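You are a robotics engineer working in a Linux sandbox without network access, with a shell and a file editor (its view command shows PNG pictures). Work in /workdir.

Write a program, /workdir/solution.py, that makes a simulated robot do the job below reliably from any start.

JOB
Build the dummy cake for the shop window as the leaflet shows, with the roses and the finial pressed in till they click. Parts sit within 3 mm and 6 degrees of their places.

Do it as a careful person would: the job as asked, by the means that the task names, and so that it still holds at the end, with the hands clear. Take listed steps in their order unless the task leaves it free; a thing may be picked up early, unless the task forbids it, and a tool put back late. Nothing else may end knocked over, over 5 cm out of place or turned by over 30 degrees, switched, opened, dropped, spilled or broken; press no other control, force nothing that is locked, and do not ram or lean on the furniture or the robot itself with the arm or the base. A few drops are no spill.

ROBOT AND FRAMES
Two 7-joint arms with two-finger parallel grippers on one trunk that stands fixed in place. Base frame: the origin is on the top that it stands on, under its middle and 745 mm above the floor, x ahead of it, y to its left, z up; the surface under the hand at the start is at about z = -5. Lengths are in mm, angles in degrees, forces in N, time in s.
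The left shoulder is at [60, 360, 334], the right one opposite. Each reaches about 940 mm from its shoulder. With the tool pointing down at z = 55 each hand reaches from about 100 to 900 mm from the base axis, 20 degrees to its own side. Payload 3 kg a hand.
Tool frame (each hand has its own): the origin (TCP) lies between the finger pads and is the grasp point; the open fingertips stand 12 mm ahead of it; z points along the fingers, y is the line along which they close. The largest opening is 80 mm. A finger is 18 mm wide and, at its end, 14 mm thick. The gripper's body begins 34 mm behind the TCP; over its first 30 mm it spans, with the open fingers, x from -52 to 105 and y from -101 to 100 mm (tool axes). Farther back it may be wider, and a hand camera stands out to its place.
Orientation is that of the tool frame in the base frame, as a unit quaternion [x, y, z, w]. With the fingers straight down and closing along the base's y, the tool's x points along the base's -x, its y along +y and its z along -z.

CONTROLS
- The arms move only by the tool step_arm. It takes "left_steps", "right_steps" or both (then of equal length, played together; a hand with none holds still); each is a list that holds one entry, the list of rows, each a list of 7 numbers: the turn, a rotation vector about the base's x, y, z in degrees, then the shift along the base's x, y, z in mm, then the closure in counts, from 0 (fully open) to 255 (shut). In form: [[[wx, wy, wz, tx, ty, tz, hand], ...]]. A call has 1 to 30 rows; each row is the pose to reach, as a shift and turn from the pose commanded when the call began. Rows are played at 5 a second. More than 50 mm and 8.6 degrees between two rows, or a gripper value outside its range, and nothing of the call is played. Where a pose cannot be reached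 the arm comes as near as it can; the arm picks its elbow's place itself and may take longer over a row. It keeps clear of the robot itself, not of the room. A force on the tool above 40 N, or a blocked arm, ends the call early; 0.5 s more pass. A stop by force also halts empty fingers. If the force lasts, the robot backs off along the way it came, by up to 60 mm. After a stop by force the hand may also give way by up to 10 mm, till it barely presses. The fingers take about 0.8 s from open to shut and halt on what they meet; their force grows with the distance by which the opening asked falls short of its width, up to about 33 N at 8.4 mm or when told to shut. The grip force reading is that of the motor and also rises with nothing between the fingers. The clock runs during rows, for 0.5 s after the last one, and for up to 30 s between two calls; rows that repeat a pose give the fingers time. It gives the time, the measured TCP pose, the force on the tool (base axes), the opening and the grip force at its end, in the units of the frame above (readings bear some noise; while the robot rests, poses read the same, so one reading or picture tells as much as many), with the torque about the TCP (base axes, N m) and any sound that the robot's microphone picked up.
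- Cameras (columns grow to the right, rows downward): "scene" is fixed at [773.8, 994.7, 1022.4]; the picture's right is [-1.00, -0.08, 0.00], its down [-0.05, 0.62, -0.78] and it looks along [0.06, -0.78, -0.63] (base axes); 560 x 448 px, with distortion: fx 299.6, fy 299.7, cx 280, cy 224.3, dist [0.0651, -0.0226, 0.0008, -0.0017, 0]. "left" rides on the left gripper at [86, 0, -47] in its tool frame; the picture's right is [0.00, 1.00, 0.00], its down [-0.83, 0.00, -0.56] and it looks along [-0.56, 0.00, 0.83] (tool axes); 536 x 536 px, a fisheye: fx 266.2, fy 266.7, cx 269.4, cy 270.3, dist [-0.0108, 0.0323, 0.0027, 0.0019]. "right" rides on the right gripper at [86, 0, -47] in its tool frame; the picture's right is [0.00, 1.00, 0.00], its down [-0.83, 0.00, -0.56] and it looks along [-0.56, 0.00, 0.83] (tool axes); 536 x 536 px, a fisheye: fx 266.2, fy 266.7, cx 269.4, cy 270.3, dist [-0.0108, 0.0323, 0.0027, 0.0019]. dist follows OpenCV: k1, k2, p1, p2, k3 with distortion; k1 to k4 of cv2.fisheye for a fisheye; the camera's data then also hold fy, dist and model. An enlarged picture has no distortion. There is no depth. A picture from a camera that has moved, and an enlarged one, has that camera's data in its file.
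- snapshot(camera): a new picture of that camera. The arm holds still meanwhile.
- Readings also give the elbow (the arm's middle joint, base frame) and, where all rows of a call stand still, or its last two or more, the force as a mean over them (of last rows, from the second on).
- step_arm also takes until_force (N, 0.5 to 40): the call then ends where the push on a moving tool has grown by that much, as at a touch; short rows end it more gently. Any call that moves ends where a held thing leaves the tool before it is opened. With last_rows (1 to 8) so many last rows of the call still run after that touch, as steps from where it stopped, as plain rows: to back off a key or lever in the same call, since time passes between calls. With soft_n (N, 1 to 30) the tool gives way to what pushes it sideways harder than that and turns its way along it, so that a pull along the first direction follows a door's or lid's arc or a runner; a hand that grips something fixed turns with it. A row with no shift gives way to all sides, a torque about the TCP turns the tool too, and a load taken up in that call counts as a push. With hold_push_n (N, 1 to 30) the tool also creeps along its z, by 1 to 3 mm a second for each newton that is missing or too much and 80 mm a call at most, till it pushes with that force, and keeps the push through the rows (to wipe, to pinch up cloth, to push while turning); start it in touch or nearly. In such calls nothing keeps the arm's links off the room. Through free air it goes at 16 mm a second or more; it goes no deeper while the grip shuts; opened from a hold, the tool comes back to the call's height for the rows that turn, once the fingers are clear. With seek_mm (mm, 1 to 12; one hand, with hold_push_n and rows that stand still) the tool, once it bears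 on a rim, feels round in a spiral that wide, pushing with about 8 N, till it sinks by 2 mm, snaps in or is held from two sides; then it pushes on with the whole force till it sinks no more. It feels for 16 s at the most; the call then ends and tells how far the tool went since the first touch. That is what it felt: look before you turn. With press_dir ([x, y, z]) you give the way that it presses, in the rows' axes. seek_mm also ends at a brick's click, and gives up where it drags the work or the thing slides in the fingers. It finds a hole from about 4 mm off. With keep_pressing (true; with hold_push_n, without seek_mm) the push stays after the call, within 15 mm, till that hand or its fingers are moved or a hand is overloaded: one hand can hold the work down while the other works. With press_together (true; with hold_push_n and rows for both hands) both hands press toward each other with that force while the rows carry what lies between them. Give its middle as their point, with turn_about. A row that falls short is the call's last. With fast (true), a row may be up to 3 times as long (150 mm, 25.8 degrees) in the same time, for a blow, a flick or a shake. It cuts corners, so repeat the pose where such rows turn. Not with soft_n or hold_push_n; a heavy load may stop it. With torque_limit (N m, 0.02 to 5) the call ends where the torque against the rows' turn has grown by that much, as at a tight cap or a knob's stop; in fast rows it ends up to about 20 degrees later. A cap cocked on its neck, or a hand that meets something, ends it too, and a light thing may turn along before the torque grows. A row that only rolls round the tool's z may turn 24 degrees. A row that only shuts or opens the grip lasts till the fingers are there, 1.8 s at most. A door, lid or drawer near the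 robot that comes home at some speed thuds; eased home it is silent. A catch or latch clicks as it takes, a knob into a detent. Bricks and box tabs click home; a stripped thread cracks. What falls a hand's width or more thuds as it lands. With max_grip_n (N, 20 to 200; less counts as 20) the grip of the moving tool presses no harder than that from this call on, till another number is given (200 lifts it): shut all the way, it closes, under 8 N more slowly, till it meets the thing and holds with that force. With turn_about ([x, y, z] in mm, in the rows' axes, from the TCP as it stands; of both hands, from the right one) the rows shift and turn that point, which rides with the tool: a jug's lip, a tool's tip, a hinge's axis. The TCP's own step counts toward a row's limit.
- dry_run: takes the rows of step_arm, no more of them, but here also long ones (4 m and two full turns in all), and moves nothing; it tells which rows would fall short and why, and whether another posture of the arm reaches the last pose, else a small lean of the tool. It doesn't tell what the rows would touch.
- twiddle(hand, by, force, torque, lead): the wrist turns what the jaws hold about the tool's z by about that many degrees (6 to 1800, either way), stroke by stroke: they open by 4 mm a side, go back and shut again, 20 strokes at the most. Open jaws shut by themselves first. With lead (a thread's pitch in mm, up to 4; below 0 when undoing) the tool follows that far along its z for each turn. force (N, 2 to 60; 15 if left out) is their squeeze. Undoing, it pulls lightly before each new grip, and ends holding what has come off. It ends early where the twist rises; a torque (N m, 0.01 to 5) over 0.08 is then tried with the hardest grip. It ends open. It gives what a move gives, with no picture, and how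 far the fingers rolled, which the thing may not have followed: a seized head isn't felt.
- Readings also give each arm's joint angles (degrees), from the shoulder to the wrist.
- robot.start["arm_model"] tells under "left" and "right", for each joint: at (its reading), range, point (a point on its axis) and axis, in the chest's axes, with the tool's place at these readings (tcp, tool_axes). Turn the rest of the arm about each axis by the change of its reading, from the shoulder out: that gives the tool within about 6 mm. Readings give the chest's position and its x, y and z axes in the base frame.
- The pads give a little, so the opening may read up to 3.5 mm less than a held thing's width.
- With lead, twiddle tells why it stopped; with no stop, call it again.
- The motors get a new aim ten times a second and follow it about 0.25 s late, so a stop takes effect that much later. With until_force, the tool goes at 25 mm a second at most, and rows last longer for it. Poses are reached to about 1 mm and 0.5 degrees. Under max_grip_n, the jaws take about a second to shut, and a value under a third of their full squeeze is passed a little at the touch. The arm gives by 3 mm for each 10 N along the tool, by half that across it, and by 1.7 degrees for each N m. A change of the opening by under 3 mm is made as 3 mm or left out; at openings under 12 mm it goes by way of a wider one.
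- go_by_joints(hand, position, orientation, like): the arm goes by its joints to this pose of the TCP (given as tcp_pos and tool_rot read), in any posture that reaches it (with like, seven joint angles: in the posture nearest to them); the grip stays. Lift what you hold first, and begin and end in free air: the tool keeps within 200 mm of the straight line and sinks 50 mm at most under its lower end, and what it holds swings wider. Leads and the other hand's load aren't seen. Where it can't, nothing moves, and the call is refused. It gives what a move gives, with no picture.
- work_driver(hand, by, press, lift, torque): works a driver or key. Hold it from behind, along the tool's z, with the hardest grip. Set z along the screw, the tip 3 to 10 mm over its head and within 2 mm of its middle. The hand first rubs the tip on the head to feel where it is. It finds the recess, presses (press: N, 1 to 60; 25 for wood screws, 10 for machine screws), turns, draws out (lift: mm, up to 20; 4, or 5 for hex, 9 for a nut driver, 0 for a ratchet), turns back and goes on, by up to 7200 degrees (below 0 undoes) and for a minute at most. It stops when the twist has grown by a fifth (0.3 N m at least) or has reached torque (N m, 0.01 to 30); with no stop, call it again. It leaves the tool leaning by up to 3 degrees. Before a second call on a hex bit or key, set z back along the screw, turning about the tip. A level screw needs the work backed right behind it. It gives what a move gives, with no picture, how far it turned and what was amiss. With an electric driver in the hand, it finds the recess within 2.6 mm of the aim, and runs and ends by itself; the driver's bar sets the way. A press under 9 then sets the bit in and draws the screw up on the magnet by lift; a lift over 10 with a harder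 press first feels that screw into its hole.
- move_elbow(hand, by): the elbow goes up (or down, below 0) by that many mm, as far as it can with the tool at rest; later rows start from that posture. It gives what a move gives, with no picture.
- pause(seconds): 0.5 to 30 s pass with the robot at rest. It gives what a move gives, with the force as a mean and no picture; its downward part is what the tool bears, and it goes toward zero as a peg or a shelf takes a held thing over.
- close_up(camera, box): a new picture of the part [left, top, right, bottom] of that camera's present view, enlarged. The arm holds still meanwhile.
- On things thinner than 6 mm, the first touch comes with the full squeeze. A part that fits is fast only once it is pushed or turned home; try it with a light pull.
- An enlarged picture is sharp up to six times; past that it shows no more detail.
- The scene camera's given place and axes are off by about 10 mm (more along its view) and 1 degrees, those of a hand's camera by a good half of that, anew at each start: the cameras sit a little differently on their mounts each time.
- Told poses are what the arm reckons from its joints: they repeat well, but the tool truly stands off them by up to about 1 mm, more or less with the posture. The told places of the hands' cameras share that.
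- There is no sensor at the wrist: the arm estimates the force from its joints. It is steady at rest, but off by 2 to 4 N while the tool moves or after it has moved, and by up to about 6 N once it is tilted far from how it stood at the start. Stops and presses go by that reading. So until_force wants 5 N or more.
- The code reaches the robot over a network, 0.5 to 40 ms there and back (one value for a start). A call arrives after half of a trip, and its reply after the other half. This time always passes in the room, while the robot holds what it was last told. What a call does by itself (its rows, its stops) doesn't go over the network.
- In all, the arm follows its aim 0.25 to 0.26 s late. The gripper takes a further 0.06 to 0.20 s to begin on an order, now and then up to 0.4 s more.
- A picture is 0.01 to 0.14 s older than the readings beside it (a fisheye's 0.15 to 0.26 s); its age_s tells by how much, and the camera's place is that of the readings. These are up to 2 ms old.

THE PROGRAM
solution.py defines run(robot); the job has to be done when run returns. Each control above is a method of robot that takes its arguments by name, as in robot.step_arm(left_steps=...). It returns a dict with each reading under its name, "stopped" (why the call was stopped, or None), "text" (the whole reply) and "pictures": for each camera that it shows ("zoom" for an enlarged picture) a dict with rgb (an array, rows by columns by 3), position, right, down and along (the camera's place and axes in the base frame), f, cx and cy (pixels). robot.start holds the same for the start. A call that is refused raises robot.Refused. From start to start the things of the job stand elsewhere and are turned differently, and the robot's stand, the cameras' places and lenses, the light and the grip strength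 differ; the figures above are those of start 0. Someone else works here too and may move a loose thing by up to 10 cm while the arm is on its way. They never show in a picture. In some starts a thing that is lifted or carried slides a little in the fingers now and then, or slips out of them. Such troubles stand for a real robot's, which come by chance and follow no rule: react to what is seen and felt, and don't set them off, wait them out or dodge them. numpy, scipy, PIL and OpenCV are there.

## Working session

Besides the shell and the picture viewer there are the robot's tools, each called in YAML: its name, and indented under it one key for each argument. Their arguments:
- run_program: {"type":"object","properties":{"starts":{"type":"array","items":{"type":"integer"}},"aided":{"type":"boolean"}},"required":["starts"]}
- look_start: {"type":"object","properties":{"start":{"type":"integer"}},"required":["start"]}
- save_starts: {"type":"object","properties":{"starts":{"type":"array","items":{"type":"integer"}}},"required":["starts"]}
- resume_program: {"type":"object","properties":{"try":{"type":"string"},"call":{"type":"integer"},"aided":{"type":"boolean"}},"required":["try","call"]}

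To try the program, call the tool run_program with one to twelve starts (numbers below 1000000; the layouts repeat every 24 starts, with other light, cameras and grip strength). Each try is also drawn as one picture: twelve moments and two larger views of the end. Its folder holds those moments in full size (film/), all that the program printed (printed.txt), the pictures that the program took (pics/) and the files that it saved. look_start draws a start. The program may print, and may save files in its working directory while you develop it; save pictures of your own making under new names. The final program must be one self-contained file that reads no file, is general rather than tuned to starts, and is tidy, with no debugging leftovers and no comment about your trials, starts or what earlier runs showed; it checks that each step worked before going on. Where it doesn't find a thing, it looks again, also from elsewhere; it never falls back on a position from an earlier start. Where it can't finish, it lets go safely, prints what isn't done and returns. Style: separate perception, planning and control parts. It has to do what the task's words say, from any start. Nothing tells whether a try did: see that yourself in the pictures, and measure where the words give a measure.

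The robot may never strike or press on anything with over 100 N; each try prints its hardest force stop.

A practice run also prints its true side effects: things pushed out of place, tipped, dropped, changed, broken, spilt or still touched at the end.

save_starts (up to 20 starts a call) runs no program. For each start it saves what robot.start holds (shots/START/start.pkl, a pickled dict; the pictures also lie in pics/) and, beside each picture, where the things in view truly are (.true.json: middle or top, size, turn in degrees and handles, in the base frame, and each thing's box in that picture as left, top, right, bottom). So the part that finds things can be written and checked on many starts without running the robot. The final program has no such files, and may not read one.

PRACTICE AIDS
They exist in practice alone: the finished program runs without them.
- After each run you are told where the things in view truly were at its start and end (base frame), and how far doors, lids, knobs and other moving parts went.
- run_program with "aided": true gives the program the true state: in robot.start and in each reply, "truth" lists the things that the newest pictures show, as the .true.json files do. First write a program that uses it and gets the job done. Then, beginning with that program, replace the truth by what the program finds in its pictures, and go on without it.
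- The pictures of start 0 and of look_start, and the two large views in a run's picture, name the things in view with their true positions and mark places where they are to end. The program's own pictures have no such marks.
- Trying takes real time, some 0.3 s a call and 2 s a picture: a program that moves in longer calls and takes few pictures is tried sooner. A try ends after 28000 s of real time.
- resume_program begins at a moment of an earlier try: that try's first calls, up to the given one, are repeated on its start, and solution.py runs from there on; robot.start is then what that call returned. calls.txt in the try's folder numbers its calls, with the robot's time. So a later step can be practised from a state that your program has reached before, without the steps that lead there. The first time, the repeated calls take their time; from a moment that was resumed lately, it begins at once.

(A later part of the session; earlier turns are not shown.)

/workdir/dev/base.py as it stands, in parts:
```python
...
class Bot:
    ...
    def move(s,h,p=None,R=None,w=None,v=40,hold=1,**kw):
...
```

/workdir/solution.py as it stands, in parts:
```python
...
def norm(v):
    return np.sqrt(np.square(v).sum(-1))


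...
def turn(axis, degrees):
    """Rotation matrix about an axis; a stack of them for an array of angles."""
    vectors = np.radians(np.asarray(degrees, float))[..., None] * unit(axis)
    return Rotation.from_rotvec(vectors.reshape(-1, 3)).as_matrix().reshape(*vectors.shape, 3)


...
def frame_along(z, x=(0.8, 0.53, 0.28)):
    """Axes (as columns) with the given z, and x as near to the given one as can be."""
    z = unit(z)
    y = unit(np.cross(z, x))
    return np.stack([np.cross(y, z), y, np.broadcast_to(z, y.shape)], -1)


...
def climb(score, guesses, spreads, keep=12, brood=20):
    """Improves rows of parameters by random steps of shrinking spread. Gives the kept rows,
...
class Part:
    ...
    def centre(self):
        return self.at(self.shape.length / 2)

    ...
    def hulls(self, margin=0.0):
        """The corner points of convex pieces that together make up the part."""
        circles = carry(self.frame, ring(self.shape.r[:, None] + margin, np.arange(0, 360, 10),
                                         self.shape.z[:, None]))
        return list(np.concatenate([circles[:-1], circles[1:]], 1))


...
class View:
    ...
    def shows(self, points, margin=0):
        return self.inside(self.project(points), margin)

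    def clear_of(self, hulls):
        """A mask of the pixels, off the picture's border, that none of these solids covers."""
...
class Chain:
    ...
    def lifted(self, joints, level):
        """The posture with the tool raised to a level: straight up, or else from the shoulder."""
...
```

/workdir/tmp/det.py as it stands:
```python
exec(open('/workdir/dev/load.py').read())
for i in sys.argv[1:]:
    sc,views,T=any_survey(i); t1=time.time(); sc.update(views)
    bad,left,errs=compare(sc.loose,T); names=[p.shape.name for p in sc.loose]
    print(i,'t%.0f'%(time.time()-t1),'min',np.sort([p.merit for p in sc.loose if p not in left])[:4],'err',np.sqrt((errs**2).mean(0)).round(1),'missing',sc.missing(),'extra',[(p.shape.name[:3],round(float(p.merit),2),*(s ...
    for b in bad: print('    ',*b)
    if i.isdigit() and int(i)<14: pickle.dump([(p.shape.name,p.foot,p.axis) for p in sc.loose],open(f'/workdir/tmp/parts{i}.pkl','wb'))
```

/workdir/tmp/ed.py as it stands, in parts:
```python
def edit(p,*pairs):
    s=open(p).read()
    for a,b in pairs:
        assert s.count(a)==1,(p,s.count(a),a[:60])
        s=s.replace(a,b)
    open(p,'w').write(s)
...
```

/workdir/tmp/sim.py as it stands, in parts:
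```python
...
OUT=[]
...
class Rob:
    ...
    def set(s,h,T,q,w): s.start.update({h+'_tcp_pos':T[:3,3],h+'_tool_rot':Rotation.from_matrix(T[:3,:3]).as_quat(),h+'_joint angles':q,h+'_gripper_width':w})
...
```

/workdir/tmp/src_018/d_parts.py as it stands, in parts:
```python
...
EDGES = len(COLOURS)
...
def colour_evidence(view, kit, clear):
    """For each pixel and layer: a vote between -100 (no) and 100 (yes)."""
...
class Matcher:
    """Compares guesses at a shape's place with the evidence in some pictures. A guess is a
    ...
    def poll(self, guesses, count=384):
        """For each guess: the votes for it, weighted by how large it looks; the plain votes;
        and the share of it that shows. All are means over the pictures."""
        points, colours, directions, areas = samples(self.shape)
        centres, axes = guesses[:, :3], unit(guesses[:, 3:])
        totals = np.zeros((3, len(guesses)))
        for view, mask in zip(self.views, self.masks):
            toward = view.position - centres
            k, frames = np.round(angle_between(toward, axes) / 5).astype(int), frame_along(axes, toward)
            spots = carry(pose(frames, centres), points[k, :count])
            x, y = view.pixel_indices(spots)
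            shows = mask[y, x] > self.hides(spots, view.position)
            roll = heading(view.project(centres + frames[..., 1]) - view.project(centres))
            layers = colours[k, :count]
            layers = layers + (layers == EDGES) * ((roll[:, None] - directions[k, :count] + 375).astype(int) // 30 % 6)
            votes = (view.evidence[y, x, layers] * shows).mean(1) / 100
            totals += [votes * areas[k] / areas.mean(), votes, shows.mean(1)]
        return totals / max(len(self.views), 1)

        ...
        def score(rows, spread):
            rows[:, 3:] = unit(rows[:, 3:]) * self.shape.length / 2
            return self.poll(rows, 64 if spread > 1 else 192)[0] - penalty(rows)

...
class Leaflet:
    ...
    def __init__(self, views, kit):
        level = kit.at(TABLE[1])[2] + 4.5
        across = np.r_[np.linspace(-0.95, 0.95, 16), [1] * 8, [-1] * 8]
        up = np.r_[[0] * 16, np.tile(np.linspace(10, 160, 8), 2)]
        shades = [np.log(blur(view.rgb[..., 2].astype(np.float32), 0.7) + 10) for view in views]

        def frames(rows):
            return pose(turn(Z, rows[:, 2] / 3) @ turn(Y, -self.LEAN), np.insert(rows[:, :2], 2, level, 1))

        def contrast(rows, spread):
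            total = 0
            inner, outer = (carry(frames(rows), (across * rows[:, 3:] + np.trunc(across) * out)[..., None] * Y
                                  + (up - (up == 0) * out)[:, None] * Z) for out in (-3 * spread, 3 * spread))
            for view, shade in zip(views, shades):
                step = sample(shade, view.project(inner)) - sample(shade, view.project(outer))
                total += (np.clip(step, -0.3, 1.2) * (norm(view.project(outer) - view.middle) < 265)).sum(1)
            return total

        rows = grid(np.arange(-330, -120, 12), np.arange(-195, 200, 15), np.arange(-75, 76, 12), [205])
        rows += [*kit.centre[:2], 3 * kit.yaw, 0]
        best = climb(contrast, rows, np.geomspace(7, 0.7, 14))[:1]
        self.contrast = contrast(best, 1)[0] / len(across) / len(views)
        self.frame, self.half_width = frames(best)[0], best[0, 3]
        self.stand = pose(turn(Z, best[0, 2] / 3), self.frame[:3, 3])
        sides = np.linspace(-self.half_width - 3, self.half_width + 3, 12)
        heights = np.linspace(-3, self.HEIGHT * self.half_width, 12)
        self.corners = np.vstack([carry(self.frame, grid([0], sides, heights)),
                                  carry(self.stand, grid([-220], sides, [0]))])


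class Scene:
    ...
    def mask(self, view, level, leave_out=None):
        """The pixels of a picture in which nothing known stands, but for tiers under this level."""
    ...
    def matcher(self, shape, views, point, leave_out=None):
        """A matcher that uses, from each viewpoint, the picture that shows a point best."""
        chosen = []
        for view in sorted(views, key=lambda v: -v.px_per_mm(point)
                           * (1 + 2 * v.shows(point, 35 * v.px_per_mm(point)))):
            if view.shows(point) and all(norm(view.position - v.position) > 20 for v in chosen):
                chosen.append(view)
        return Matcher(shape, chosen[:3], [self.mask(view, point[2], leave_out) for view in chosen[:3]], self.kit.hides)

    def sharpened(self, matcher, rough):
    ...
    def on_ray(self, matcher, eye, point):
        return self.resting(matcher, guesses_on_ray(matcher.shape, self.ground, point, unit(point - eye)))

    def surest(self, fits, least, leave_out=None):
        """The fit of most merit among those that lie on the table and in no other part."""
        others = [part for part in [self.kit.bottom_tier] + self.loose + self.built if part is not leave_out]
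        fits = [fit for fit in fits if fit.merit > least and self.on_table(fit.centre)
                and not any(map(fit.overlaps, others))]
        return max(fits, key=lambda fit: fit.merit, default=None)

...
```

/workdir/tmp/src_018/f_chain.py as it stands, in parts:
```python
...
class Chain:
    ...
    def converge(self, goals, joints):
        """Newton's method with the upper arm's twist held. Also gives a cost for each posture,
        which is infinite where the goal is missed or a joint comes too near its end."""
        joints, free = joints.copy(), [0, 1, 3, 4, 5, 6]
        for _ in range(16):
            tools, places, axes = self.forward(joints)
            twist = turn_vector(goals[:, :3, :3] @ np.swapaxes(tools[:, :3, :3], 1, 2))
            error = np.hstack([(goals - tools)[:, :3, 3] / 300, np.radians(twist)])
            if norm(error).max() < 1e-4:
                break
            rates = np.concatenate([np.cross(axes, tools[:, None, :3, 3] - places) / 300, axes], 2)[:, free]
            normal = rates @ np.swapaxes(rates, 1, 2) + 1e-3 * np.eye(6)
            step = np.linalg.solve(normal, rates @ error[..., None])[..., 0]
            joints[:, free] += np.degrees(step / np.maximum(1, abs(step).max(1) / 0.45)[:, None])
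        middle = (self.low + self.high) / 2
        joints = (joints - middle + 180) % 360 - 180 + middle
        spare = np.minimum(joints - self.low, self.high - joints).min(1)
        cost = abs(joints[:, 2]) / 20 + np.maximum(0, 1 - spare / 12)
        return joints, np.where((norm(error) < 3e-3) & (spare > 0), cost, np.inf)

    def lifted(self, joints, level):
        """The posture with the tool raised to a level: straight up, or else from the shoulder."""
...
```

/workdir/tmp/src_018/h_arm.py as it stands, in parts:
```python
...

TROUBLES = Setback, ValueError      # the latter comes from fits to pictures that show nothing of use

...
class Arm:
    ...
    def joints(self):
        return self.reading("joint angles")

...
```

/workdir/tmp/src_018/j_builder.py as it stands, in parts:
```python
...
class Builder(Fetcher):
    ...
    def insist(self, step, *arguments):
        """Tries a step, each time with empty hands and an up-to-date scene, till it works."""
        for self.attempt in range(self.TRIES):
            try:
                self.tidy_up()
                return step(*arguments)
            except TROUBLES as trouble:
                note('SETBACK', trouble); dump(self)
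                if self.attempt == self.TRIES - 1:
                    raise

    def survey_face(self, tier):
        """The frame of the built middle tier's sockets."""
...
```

```bash
cd /workdir && cat src/e_checks.py
```

```text
# ======================================================================================
# Perception: held parts and their places
# ======================================================================================

def smoothed(view, point):
    return blur(np.sqrt(view.rgb + np.float32(30)), max(0.7, 0.15 * view.px_per_mm(point)))


def contrast(view, image, points, across, weights=None):
    """For each row of points: how plainly the picture changes across them."""
    inner, outer = (sample(image, view.project(points + side * across)) for side in (-1, 1))
    return np.average(np.sqrt(norm(inner - outer)), 1, weights)


def visible(view, part):
    """The pixels in which a part near its place can show: those that no finger covers."""
    return view.clear_of([hull for hull in view.blinds
                          if norm(hull.mean(0) - view.position) < norm(part.centre - view.position) + 5])


def hidden_by(parts):
    return lambda points, eye: np.any([part.hides(points, eye) for part in parts], axis=0)


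def displacement(view, parts, others, reach=3.0):
    """How far across the line of sight a picture shows some parts from their supposed places.
    Zero if too little of them shows past the fingers and the other parts, or only edge on."""
    points, across, trust = map(np.concatenate, zip(*(outline_points(part, view.position) for part in parts)))
    x, y = view.pixel_indices(points)
    shows = visible(view, parts[0])[y, x] > hidden_by(others)(points, view.position)
    edge_on = parts[0].shape.length < 1 and angle_between(view.position - parts[0].foot, Z) > 83
    if shows.sum() < 60 or edge_on:
        return np.zeros(3)
    points, across, trust = points[shows], across[shows], trust[shows]
    axes, image = frame_along(points.mean(0) - view.position)[:, :2], smoothed(view, points[0])

    def score(shifts, spread):
        return (contrast(view, image, points + (shifts @ axes.T)[:, None], max(0.25, 2 * spread) * across, trust)
                * (1 - 0.1 * (norm(shifts) / reach) ** 2))

    steps = np.linspace(-reach, reach, 29)
    return axes @ climb(score, grid(steps, steps), [reach / 25, reach / 80], keep=4)[0]


def fit_rings(view, frame, scale, rings):
    """Turns and shifts a frame in its plane till the picture shows a threefold pattern of
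    rings (pairs of centres and a radius) in it. None if they do not stand out."""
    spokes, image = ring(1, np.arange(0, 360, 18)), smoothed(view, frame[:3, 3])
    points = scale * np.vstack([centre + radius * spokes for centres, radius in rings for centre in centres])
    across = np.tile(spokes, (len(points) // len(spokes), 1))

    def frames(rows):
        return frame @ pose(turn(Z, rows[:, 2]), rows * [1, 1, 0])

    def score(rows, spread):
        moved = frames(rows)
        steps = max(0.3, 1.5 * spread) * across @ np.swapaxes(moved[:, :3, :3], 1, 2)
        return contrast(view, image, carry(moved, points), steps)

    rows = grid(np.arange(-3, 4, 1.5), np.arange(-3, 4, 1.5), np.arange(-60, 60, 2))
    best = climb(score, rows, np.geomspace(0.8, 0.05, 7), keep=6)[:1]
    clarity = score(best, 0.3)[0] / np.median(score(rows[::7], 0.3))
    note('rings', clarity.round(2), best[0])
    return frames(best)[0] if clarity > 1.5 else None


def top_face(tier, view):
    """The frame of the middle tier's sockets, or None."""
    rings = (UPPER_GOLD_SOCKETS, SOCKET_RING), (UPPER_GOLD_SOCKETS, PILLAR_HOLE), (YELLOW_SOCKETS, SOCKET_RING)
    return fit_rings(view, shifted(tier.frame, tier.shape.seat * tier.axis), tier.shape.scale, rings)


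def underside(tier, view):
    """The frame of the holes under the top tier, or None."""
    return fit_rings(view, tier.frame, tier.shape.scale, [(UPPER_GOLD_SOCKETS, PILLAR_HOLE)])


def fit_held(part, tool, view):
    """The place of a gripped part, which may have slid and pivoted between the pads, by the
    hand's own camera. Also gives the share of its outline that the picture bears out."""
    pads, closing = carry(tool, PAD_MIDDLE), tool[:3, 1]
    height, mask = (pads - part.foot) @ part.axis, visible(view, part)

    def belief(new):
        return np.r_[(new.at(height) - part.at(height)) / 2, (new.at(height) - pads) @ closing]

    best = part, 0.0
    squared = swing(part.axis, part.axis - 0.99 * closing * (closing @ part.axis))
    for rotation in [*turn(closing, [0, -12, 12, -25, 25]), squared]:
        start = part.carried(pose(rotation, pads - rotation @ pads))
        best = max(best, refine(start, [view], [mask], 3.5, belief), key=lambda fit: fit[1])
        if best[1] > 0.75:
            break
    return best


def cross_check(part, eye, view, others=()):
    """Corrects a part's place, as measured from one viewpoint, by a picture from another.
    What that picture cannot tell, its depth, is taken from the first measurement."""
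    first, second = unit(part.centre - eye), unit(part.centre - view.position)
    settled, mask = unit(second - 0.85 * first * (first @ second)), visible(view, part)
    unsettled = first - second * (first @ settled) / (second @ settled)

    def fit(depth):
        start = part.carried(pose(position=depth * unsettled))

        def belief(new):
            changes = np.array([new.centre - start.centre, (new.axis - start.axis) * 60])
            return np.r_[2 * changes.ravel(), 20 * changes @ settled]

        seen, share = refine(start, [view], [mask], 2.5, belief, hidden_by(others))
        return seen, share - 0.006 * norm(seen.foot - part.foot)

    return max(map(fit, np.arange(-7.5, 8, 2.5)), key=lambda result: result[1])[0]


def fit_placed(part, view):
    """The true place of a part that should stand as given, and the share of its outline seen."""
    sight = unit(part.centre - view.position)
    face = part.foot[2] + (0 if part.shape.is_tier else part.shape.seat)

    def fit(start):
        def belief(new):
            return np.r_[new.foot - start.foot, 20 * (new.foot - start.foot) @ sight, 60 * (new.axis - start.axis)]

        return refine(start, [view], [visible(view, part)], 3, belief, lambda points, _: points[:, 2] < face - 1.5)

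    return max((fit(part.carried(pose(position=proud * Z))) for proud in (0, 4, 8)), key=lambda fit: fit[1])
```

```bash
cd /workdir && cat tmp/simall.sh; cat tmp/ed.py; wc -l tmp/sim*.py; cat tmp/sim.py | head -120
```

```text
export OMP_NUM_THREADS=1 OPENBLAS_NUM_THREADS=1; echo ${@:-0 1 2 3 4 5 6 7 8 9 10 11 12 13} | xargs -n1 -P2 sh -c 'timeout 150 python3 tmp/sim.py $0 2>&1 || echo $0 TIMEOUT' | sort -n | cut -c1-300
def edit(p,*pairs):
    s=open(p).read()
    for a,b in pairs:
        assert s.count(a)==1,(p,s.count(a),a[:60])
        s=s.replace(a,b)
    open(p,'w').write(s)
def span(p,a,b,new):
    s=open(p).read(); i=s.index(a); j=s.index(b,i) if b else len(s); open(p,'w').write(s[:i]+new+s[j:])
46 tmp/sim.py
# offline kinematic test of the builder's logic
exec(open('/workdir/dev/load.py').read())
exec(''.join(open(f).read() for f in sorted(glob.glob('/workdir/src/[h-j]_*.py'))))
OUT=[]
def keep(*a): pass
def dump(b): pass
def note(*a):
    if a[0]=='take': OUT.append(f'{a[1][:3]}{a[5][0]}'+(f's{a[5][1]}' if a[5][1] else '')+f'={a[4]:.0f}') if a[4]>8 else OUT.append('.')
    if a[0]=='SETBACK': OUT.append(f'[{a[1]}]'); b.TRIES=2
class V:
    def __init__(s,a): s.position=a.eye; s.told=pose()
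class Rob:
    Refused=KeyError
    def step_arm(s,**kw):
        h='left' if 'left_steps' in kw else 'right'; a=s.arms[h]; q=a.joints[None]; rows=np.array(kw[h+'_steps'][0]); s.t+=.5+.2*len(rows)
        for r in rows:
            T=pose(turn_matrix(r[:3])@a.aim[:3,:3],a.aim[:3,3]+r[3:6]); q=a.chain.converge(T[None],q)[0]
        w=80*(1-rows[-1,6]/255); s.set(h,T,q[0],w or 20); return dict(s.start,text='',stopped=None)
    def set(s,h,T,q,w): s.start.update({h+'_tcp_pos':T[:3,3],h+'_tool_rot':Rotation.from_matrix(T[:3,:3]).as_quat(),h+'_joint angles':q,h+'_gripper_width':w})
def wide(a): v=V.__new__(V); v.told=a.pose@pose(np.eye(3),[86,0,-47]); return v
Arm.wide_view=wide; Arm.close_view=lambda a,*x:V(a)
def sweep(a,qs,goal,settle=0): r=a.link.robot; r.t+=1+abs(np.diff([a.joints,*qs],axis=0)).max(1).sum()/30; r.set(a.name,goal,qs[-1],80*(1-a.closure/255) or 20); a.aim=goal; a.link.readings=dict(r.start)
Arm.sweep=sweep
def press(a,f): a.link.clicks+=1
Arm.press=press
Scene.refit=lambda s,p,v:setattr(p,"merit",1.3) or p
def update(s,views):
    for p in s.loose:
        if p not in s.first and not p.shape.is_tier:
            c=p.centre; z=p.axis[2]; z=0 if z>-.5 or not p.shape.is_rose else -.78 if z>-.95 else -.999
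            p.axis=unit(p.axis*[1,1,0])*(1-z*z)**.5+z*Z; c[2]-=hover(p.shape,s.ground,np.r_[c,p.axis][None])[0]; p.foot=c-p.axis*p.shape.length/2
Scene.update=update
fit_held=lambda p,*a:(p,1); fit_placed=fit_held; cross_check=lambda p,*a:p; displacement=lambda *a:np.zeros(3)
def top_face(t,v): return pose(turn(Z,b.scene.kit.yaw if t in b.scene.built else 37*i),t.at(t.shape.seat))
underside=top_face
import signal
def _t(*a):
    import traceback; print(i,"TIMEOUT",*OUT,[f.name for f in traceback.extract_stack()][2:9],[(p.shape.name[:3],*b.scene.kit.local(p.centre)[:2].round().tolist()) for p in b.scene.loose],flush=True); os._exit(0)
signal.signal(signal.SIGTERM,_t)
for i in map(int,sys.argv[1:]):
    r=Rob(); r.t=0; r.start=pickle.load(open(f'/workdir/runs/{SURVEYS[i]}/pics.pkl','rb')); b=Builder(r); r.arms={a.name:a for a in b.arms}; OUT.clear(); t0=time.time()
    def su(): b.scene,b.planner,_=planning(i); b.scene.first=list(b.scene.loose); [setattr(p,"merit",1.3) for p in b.scene.loose]
    b.set_up=su
    try: b.build()
    except Setback as e: OUT.append('FAILED')
    print(i,'cpu%.0f t%.0f'%(time.time()-t0,r.t),' '.join(o for k,o in enumerate(OUT) if o=='.' or o!=OUT[k-1]).replace('. ','.'),flush=True)
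```

```bash
cd /workdir && python3 - <<'EOF'
import sys; sys.path.insert(0,'tmp')
from ed import *
edit('src/f_chain.py',("""        cost = abs(joints[:, 2]) / 20 + np.maximum(0, 1 - spare / 12)
""","""        cost = abs(joints[:, 2]) / 20 + np.maximum(0, 1 - spare / 12)
        # rather than twist its forearm far behind a straight wrist, the arm would swing its elbow
        cost += np.maximum(0, abs(joints[:, 4]) - 75) / 12 * np.clip(2.2 - joints[:, 5] / 20, 0, 1)
"""))
edit('tmp/sim.py',("r.set(a.name,goal,qs[-1],","(abs(qs[-1][4])>90 and qs[-1][5]<32) and OUT.append(f'W{qs[-1][4]:.0f}/{qs[-1][5]:.0f}'); r.set(a.name,goal,qs[-1],"))
EOF
sh mk.sh e7; head -12 dev/load.py; sh tmp/simall.sh 2 8 10 11
```

```text
# dev: load a traced run
import pickle, glob, sys, time, os
exec(''.join(open(f).read() for f in sorted(glob.glob('/workdir/src/[a-g]_*.py'))))
np.set_printoptions(precision=2,suppress=True,linewidth=200)
def records(run):
    f=open(f'/workdir/runs/{run}/pics.pkl','rb'); start=pickle.load(f); out=[]
    while True:
        try: r=pickle.load(f)
        except Exception: break
        r['pic']['rgb']=cv2.imdecode(r['pic']['rgb'],-1); out.append(r)
    return start,out
def show(name,images,ncol=3,size=None):
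2 cpu68 t1022 ...pin-165=11 .pin0=13 .pil135=11 pil150=10 .....yel-15=11 .yel-1s31=12 .yel-178s70=14 ...pil-28s90=14 ...
8 cpu45 t1143 ..pin-148s-33=12 .pin-15=14 .pin-30=14 .pil-165=11 pin4s-57=13 ...pil0=10 ....pil0=11 yel180s-48=13 ..pil-27s90=14 .pil-171s-90=15 ..fin180=12 .
10 cpu32 t1087 ...pin30=10 .pin178s-32=12 .pin-30=14 .....yel-11s22=11 .yel179s-25=12 .yel-45=13 yel-150=10 ...pil0s-90=14 ..fin-165=9 .
11 cpu37 t987 ..pin180=9 .pin-165=10 .pin118s-90=13 .pil150=10 pin-134s-28=14 .......yel30=8 pil-165=10 ..pil0=10 ...
```

```bash
cd /workdir && sh tmp/simall.sh 0 1 4 7 12 13 15 17 19 23
```

```text
                                                              ~~~~~~~^^^
                                                              ~~~~~~~^^^
                                                              ~~~~~~~^^^
                                                              ~~~~~~~^^^
    r=Rob(); r.t=0; r.start=pickle.load(open(f'/workdir/runs/{SURVEYS[i]}/pics.pkl','rb')); b=Builder(r); r.arms={a.name:a for a in b.arms}; OUT.clear(); t0=time.time()
    r=Rob(); r.t=0; r.start=pickle.load(open(f'/workdir/runs/{SURVEYS[i]}/pics.pkl','rb')); b=Builder(r); r.arms={a.name:a for a in b.arms}; OUT.clear(); t0=time.time()
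    r=Rob(); r.t=0; r.start=pickle.load(open(f'/workdir/runs/{SURVEYS[i]}/pics.pkl','rb')); b=Builder(r); r.arms={a.name:a for a in b.arms}; OUT.clear(); t0=time.time()
    r=Rob(); r.t=0; r.start=pickle.load(open(f'/workdir/runs/{SURVEYS[i]}/pics.pkl','rb')); b=Builder(r); r.arms={a.name:a for a in b.arms}; OUT.clear(); t0=time.time()
  File "/workdir/tmp/sim.py", line 41, in <module>
  File "/workdir/tmp/sim.py", line 41, in <module>
  File "/workdir/tmp/sim.py", line 41, in <module>
  File "/workdir/tmp/sim.py", line 41, in <module>
0 cpu28 t892 ..pin75=8 pin40=11 pin0s-34=12 .pin0s-90=12 ...pil40=8 ....yel0=9 ..W125/20 pil30=9 pil-165=10 ...
KeyError: 15
KeyError: 17
KeyError: 19
KeyError: 23
Traceback (most recent call last):
Traceback (most recent call last):
Traceback (most recent call last):
Traceback (most recent call last):
1 cpu33 t966 ..pin30=8 pin0=10 .pin-9s-34=12 .pin-35s-31=13 ......yel-172s20=11 .yel-30=14 ...pil180=10 ..fin0=9 .
4 cpu58 t1143 .pin165=10 .pin2s35=12 .pin-30=14 .pin-30=14 .pin175s-90=12 .....yel-30=10 .yel2s29=12 .yel-14s38=13 ..pil-7s90=15 .pil2s-90=15 ..fin0=12 .
7 cpu37 t1001 .pin180=10 .pin30=11 pin180=11 .pin178s-45=12 .pin-8s63=13 .....yel0=9 .yel177s-47=12 .yel-45=12 ...pil153s-90=14 ..fin-165=11 .
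12 cpu54 t1101 ..pin0=9 .yel76s90=11 pin178s64=13 .pil150=10 pin-1s34=12 .pil150=10 pin165s67=14 .......W-124/25 yel45=12 pil0=9 ..pil-102s90=16 ..fin-143s-90=14 .
13 cpu37 t940 ...pin0=9 .pin45=10 pin1s35=13 .......yel168s90=12 .pil0=11 .pil-180s90=15 .pil15=16 ...
15 TIMEOUT
17 TIMEOUT
19 TIMEOUT
23 TIMEOUT
```

```bash
cd /workdir && python3 - <<'EOF'
import sys; sys.path.insert(0,'tmp')
from ed import *
edit('src/j_builder.py',("""                if self.attempt == self.TRIES - 1:
                    raise
""","""                if self.attempt == self.TRIES - 1:
                    raise
                print(f"Trying again: {trouble}.")
"""))
edit('src/d_parts.py',("        self.contrast = contrast(best, 1)[0] / len(across) / len(views)\n",""),
 ("        def contrast(rows, spread):","        def score(rows, spread):"),("climb(contrast, rows,","climb(score, rows,"))
edit('src/h_arm.py',("TROUBLES = Setback, ValueError      # the latter comes from fits to pictures that show nothing of use",
 "# All but the first come from fits to pictures that show nothing of use.\nTROUBLES = Setback, ValueError, IndexError, cv2.error"))
EOF
cat > mkfinal.sh <<'EOF'
cat src/*.py | grep -Ev "^ *(note|keep)\(|^ *old = part$" > solution.py && python3 -c "import solution"
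EOF
sh mkfinal.sh; grep -nE "note\(|keep\(|dump|lean_of|open\(|print\(" solution.py; awk 'length>118{print FILENAME": "FNR": "length": "$0}' solution.py; python3 -m pyflakes solution.py 2>&1 | head; python3 -m pycodestyle --max-line-length=120 solution.py 2>&1 | head -5
python3 - <<'EOF'
import ast,re,collections
s=open('/workdir/solution.py').read(); t=ast.parse(s)
words=collections.Counter(re.findall(r'[A-Za-z_]\w*',re.sub(r'"""[\s\S]*?"""|#.*','',s)))
for n in ast.walk(t):
    names=[]
    if isinstance(n,(ast.FunctionDef,ast.ClassDef)): names=[n.name]
    if isinstance(n,ast.Name) and isinstance(n.ctx,ast.Store): names=[n.id]
    if isinstance(n,ast.Attribute) and isinstance(n.ctx,ast.Store): names=[n.attr]
    for x in names:
        if words[x]<2: print('unused',x,n.lineno)
for f in ast.walk(t):
    if isinstance(f,ast.FunctionDef):
        st={n.id for n in ast.walk(f) if isinstance(n,ast.Name) and isinstance(n.ctx,ast.Store)}|{a.arg for a in f.args.args}
        ld={n.id for n in ast.walk(f) if isinstance(n,ast.Name) and isinstance(n.ctx,ast.Load)}
        if st-ld-{'_','self'}: print(f.name,st-ld-{'_','self'})
EOF
```

```text
2069:                print(f"Trying again: {trouble}.")
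2222:        print("The cake is built.")
2224:        print(f"The cake is not finished: {trouble}. Not put on yet: {builder.left_to_do() or 'nothing'}.")
solution.py: 655: 119:             layers = layers + (layers == EDGES) * ((roll[:, None] - directions[k, :count] + 375).astype(int) // 30 % 6)
solution.py: 849: 121:             view.evidence = colour_evidence(view, self.kit, view.clear_of(fixed + [h for p in known for h in p.hulls()]))
solution.py: 851: 125:                                       if not (p.shape.is_tier and max(hull[0, 2], hull[-1, 2], self.kit.centre[2]) < level)])
solution.py: 860: 120:         return Matcher(shape, chosen[:3], [self.mask(view, point[2], leave_out) for view in chosen[:3]], self.kit.hides)
solution.py: 950: 119:             cues = [("icing", 16, ["middle tier", "top tier"]), *cues[:2], ("gold", 3, golden), ("white", 1.5, golden)]
solution.py: 959: 119:                 part = self.surest([fit for m in matchers for fit in self.on_ray(m, view.position, point)], self.FOUND)
solution.py: 1461: 120:         costs = risk + np.minimum(direct, self.DETOUR + tilt / 60 + np.minimum((to_level / 40) ** 4, 4 + to_level / 30))
solution.py: 1544: 134:             rotations = frame_along(aims, 1e-3 * axes[j] * np.sign(tips) - Z) @ turn(Z, roll) @ frame_along(held.axis, Z + 1e-3 * X).T
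solution.py: 1574: 124:         points = (targets + np.geomspace(6, 250, 24)[:, None, None, None] * sights).swapaxes(0, 1).reshape(len(eyes), -1, 3)
solution.py: 1600: 122:             stops = [arm.joints, arm.chain.lifted(arm.joints, level), arm.chain.lifted(move.posture, level), move.posture]
python3.13: No module named pyflakes
python3.13: No module named pycodestyle
unused __post_init__ 136
```

```bash
cd /workdir && python3 - <<'EOF'
import sys; sys.path.insert(0,'tmp')
from ed import *
edit('src/d_parts.py',
("""            layers = colours[k, :count]
            layers = layers + (layers == EDGES) * ((roll[:, None] - directions[k, :count] + 375).astype(int) // 30 % 6)
""","""            slants = (roll[:, None] - directions[k, :count] + 375).astype(int) // 30 % 6
            layers = colours[k, :count] + (colours[k, :count] == EDGES) * slants
"""),
("""            view.evidence = colour_evidence(view, self.kit, view.clear_of(fixed + [h for p in known for h in p.hulls()]))
        return view.clear_of(fixed + [hull for p in known if p is not leave_out for hull in p.hulls(0.5)
                                      if not (p.shape.is_tier and max(hull[0, 2], hull[-1, 2], self.kit.centre[2]) < level)])
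""","""            bare = view.clear_of(fixed + [hull for p in known for hull in p.hulls()])
            view.evidence = colour_evidence(view, self.kit, bare)
        standing = [hull for p in known if p is not leave_out for hull in p.hulls(0.5)
                    if not (p.shape.is_tier and max(hull[0, 2], hull[-1, 2], self.kit.centre[2]) < level)]
        return view.clear_of(fixed + standing)
"""),
("""            if view.shows(point) and all(norm(view.position - v.position) > 20 for v in chosen):
                chosen.append(view)
        return Matcher(shape, chosen[:3], [self.mask(view, point[2], leave_out) for view in chosen[:3]], self.kit.hides)
""","""            if len(chosen) < 3 and view.shows(point) and all(norm(view.position - v.position) > 20 for v in chosen):
                chosen.append(view)
        return Matcher(shape, chosen, [self.mask(view, point[2], leave_out) for view in chosen], self.kit.hides)
"""),
("""            cues = [("icing", 16, ["middle tier", "top tier"]), *cues[:2], ("gold", 3, golden), ("white", 1.5, golden)]
""","""            cues = [("icing", 16, ["middle tier", "top tier"]), *cues[:2],
                    ("gold", 3, golden), ("white", 1.5, golden)]
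"""),
("""                part = self.surest([fit for m in matchers for fit in self.on_ray(m, view.position, point)], self.FOUND)
""","""                fits = [fit for matcher in matchers for fit in self.on_ray(matcher, view.position, point)]
                part = self.surest(fits, self.FOUND)
"""))
edit('src/g_planner.py',
("""        costs = risk + np.minimum(direct, self.DETOUR + tilt / 60 + np.minimum((to_level / 40) ** 4, 4 + to_level / 30))
""","""        detour = self.DETOUR + tilt / 60 + np.minimum((to_level / 40) ** 4, 4 + to_level / 30)
        costs = risk + np.minimum(direct, detour)
"""),
("""            rotations = frame_along(aims, 1e-3 * axes[j] * np.sign(tips) - Z) @ turn(Z, roll) @ frame_along(held.axis, Z + 1e-3 * X).T
""","""            rotations = (frame_along(aims, 1e-3 * axes[j] * np.sign(tips) - Z) @ turn(Z, roll)
                         @ frame_along(held.axis, Z + 1e-3 * X).T)
"""),
("""        points = (targets + np.geomspace(6, 250, 24)[:, None, None, None] * sights).swapaxes(0, 1).reshape(len(eyes), -1, 3)
""","""        points = targets + np.geomspace(6, 250, 24)[:, None, None, None] * sights
        points = points.swapaxes(0, 1).reshape(len(eyes), -1, 3)
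"""),
("""            stops = [arm.joints, arm.chain.lifted(arm.joints, level), arm.chain.lifted(move.posture, level), move.posture]
""","""            stops = [arm.joints, *(arm.chain.lifted(end, level) for end in (arm.joints, move.posture)), move.posture]
"""))
EOF
sh tmp/simall.sh 1 7; sh mkfinal.sh; awk 'length>118' solution.py; python3 - <<'EOF'
import re
s=open('/workdir/solution.py').read()
print(len(re.findall(r'\n\n\n\n',s)), len(re.findall(r' +\n',s)), repr(s[-60:]))
for m in re.finditer(r'[^\n]\n\n?(# ====|def |class |@)',s):
    ln=s[:m.start()].count('\n')+1; prev=s.split('\n')[ln-1]
    if not prev.startswith(('#','@')): print(ln,prev)
EOF
cat tmp/detall.sh; (timeout 560 bash tmp/detall.sh 2>&1 | cut -c1-120 | tail -26)
```

```text
1 cpu34 t966 ..pin30=8 pin0=10 .pin-9s-34=12 .pin-35s-31=13 ......yel-172s20=11 .yel-30=14 ...pil180=10 ..fin0=9 .
7 cpu38 t1001 .pin180=10 .pin30=11 pin180=11 .pin178s-45=12 .pin-8s63=13 .....yel0=9 .yel177s-47=12 .yel-45=12 ...pil153s-90=14 ..fin-165=11 .
0 0 '() or \'nothing\'}.")\n    finally:\n        builder.withdraw()\n'
15 from scipy.spatial.transform import Rotation
export OMP_NUM_THREADS=1 OPENBLAS_NUM_THREADS=1; (python3 tmp/det.py 0 1 2 3 4 5 6 7 8 9 10 11 > tmp/o1.txt 2>&1 & python3 tmp/det.py 12 13 14 15 16 17 18 19 20 21 22 23 > tmp/o2.txt 2>&1; wait); cat tmp/o1.txt tmp/o2.txt | sed "s/\.0,/,/g; s/'//g"
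Still running in the background as job /tmp/bash_jobs.1000/ae626bf2ec58 (pid 7367).
```

```bash
cd /workdir && tail -25 /tmp/bash_jobs.1000/ae626bf2ec58/stdout | cut -c1-100; pgrep -fa det.py; wc -l solution.py; cp solution.py tmp/final_019.py
```

```text
1 cpu34 t966 ..pin30=8 pin0=10 .pin-9s-34=12 .pin-35s-31=13 ......yel-172s20=11 .yel-30=14 ...pil180
7 cpu38 t1001 .pin180=10 .pin30=11 pin180=11 .pin178s-45=12 .pin-8s63=13 .....yel0=9 .yel177s-47=12 
0 0 '() or \'nothing\'}.")\n    finally:\n        builder.withdraw()\n'
15 from scipy.spatial.transform import Rotation
export OMP_NUM_THREADS=1 OPENBLAS_NUM_THREADS=1; (python3 tmp/det.py 0 1 2 3 4 5 6 7 8 9 10 11 > tmp
2233 solution.py
```

```bash
cd /workdir && cat tmp/o1.txt tmp/o2.txt | cut -c1-110; nproc; free -g | head -2; ps aux --sort=-%cpu | head -4 | cut -c1-150
```

```text
0 t45 min [1.08 1.12 1.17 1.18] err [1.1 0.6 0.6 1.5] missing [] extra [('yel', 1.36), ('fin', 1.34)]
1 t33 min [1.15 1.16 1.22 1.24] err [0.4 0.6 0.6 1.7] missing [] extra [('fin', 1.41), ('yel', 1.34)]
2 t31 min [1.14 1.14 1.16 1.18] err [0.5 0.6 1.2 1.5] missing [] extra [('fin', 1.23), ('yel', 1.1)]
3 t47 min [1.02 1.2  1.22 1.22] err [0.6 0.7 1.3 2.5] missing [] extra [('fin', 1.38), ('yel', 1.31)]
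4 t50 min [0.96 1.16 1.19 1.19] err [0.5 0.3 0.5 1.2] missing [] extra [('fin', 1.31), ('yel', 1.21)]
5 t59 min [0.85 1.14 1.15 1.15] err [1.  0.9 1.2 2. ] missing [] extra [('fin', 1.37), ('yel', 1.26)]
     pillar [419.0, 57.0, 18.0] [-1.8, 0.4, -3.0] 50 5 1.17
6 t32 min [1.15 1.2  1.21 1.23] err [0.4 0.9 0.8 1.1] missing [] extra [('fin', 1.43), ('yel', 1.27)]
7 t51 min [1.05 1.06 1.06 1.1 ] err [0.8 0.8 0.9 1.9] missing [] extra [('fin', 1.36), ('yel', 1.24)]
8 t37 min [1.17 1.19 1.19 1.22] err [0.8 0.4 0.7 1.3] missing [] extra [('fin', 1.3), ('yel', 1.23)]
9 t36 min [1.09 1.1  1.11 1.17] err [0.6 0.7 0.8 1.1] missing [] extra [('fin', 1.36), ('yel', 1.24)]
10 t46 min [0.84 0.99 1.14 1.17] err [0.4 0.4 0.8 1. ] missing [] extra [('fin', 1.46), ('yel', 1.3)]
11 t51 min [1.19 1.19 1.2  1.24] err [0.6 0.4 0.8 2. ] missing [] extra [('fin', 1.4), ('yel', 1.32)]
12 t36 min [1.12 1.14 1.17 1.19] err [0.6 0.7 0.6 2.5] missing [] extra [('fin', 1.36), ('yel', 1.27)]
13 t47 min [0.96 1.06 1.09 1.14] err [0.6 0.6 0.8 2.2] missing [] extra [('fin', 1.37), ('yel', 1.27)]
14 t30 min [1.12 1.14 1.15 1.17] err [0.6 0.5 0.6 1.6] missing [] extra [('yel', 1.36), ('fin', 1.23)]
15 t44 min [0.98 1.12 1.12 1.16] err [1.9 0.8 2.1 3.1] missing [] extra [('fin', 1.41), ('yel', 1.18)]
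     pillar [654.0, 365.0, 7.0] [2.8, 0.0, -3.1] 90 0 1.27
     pillar [551.0, 370.0, 7.0] [2.1, 0.4, -3.7] 90 0 1.28
     pillar [715.0, 407.0, 7.0] [2.7, -0.1, -2.7] 90 0 1.25
     pink rose [710.0, 299.0, 22.0] [2.4, 0.1, -2.8] 90 -1 1.26
     pink rose [728.0, 260.0, 22.0] [2.9, -1.1, -2.4] 90 -7 1.12
     yellow rose [512.0, 456.0, 9.0] [1.9, 1.1, -2.8] 90 -7 1.31
16 t58 min [0.91 0.97 1.   1.  ] err [1.9 0.5 1.  1.8] missing [] extra [('fin', 1.32), ('yel', 1.02)]
     pink rose [684.0, 345.0, 24.0] [4.0, -0.4, -0.2] 90 3 1.0
     pink rose [587.0, 398.0, 11.0] [3.5, -0.4, -0.4] 90 -1 0.91
     pink rose [697.0, 252.0, 24.0] [3.4, 0.2, -1.1] 90 -2 0.97
17 t38 min [1.16 1.2  1.21 1.23] err [0.4 0.7 0.6 1.3] missing [] extra [('fin', 1.43), ('yel', 1.34)]
18 t64 min [0.85 0.99 1.05 1.06] err [0.4 0.8 0.6 0.8] missing [] extra [('yel', 1.29), ('fin', 1.24)]
19 t59 min [1.08 1.1  1.13 1.15] err [0.4 0.5 1.1 1.4] missing [] extra [('fin', 1.35), ('yel', 1.34)]
20 t33 min [1.04 1.1  1.11 1.18] err [0.7 0.5 0.8 1.4] missing [] extra [('yel', 1.31), ('fin', 1.24)]
21 t56 min [1.1  1.14 1.18 1.21] err [0.7 0.6 0.6 2.1] missing [] extra [('fin', 1.42), ('yel', 1.25)]
22 t51 min [1.04 1.05 1.07 1.12] err [0.4 0.6 0.7 1.9] missing [] extra [('yel', 1.21), ('fin', 1.16)]
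2
               total        used        free      shared  buff/cache   available
Mem:               3           0           3           0           0           3
USER       PID %CPU %MEM    VSZ   RSS TTY      STAT START   TIME COMMAND
root      5501  0.5  0.0      0     0 ?        I    07:44   0:38 [kdamond.0]
root         1  0.4  0.3  66600 14156 ?        S<Ll 02:29   1:42 /process_api --firecracker-init --addr 0.0.0.0:2024 --max-ws-buffer-size 32768 --bloc
```

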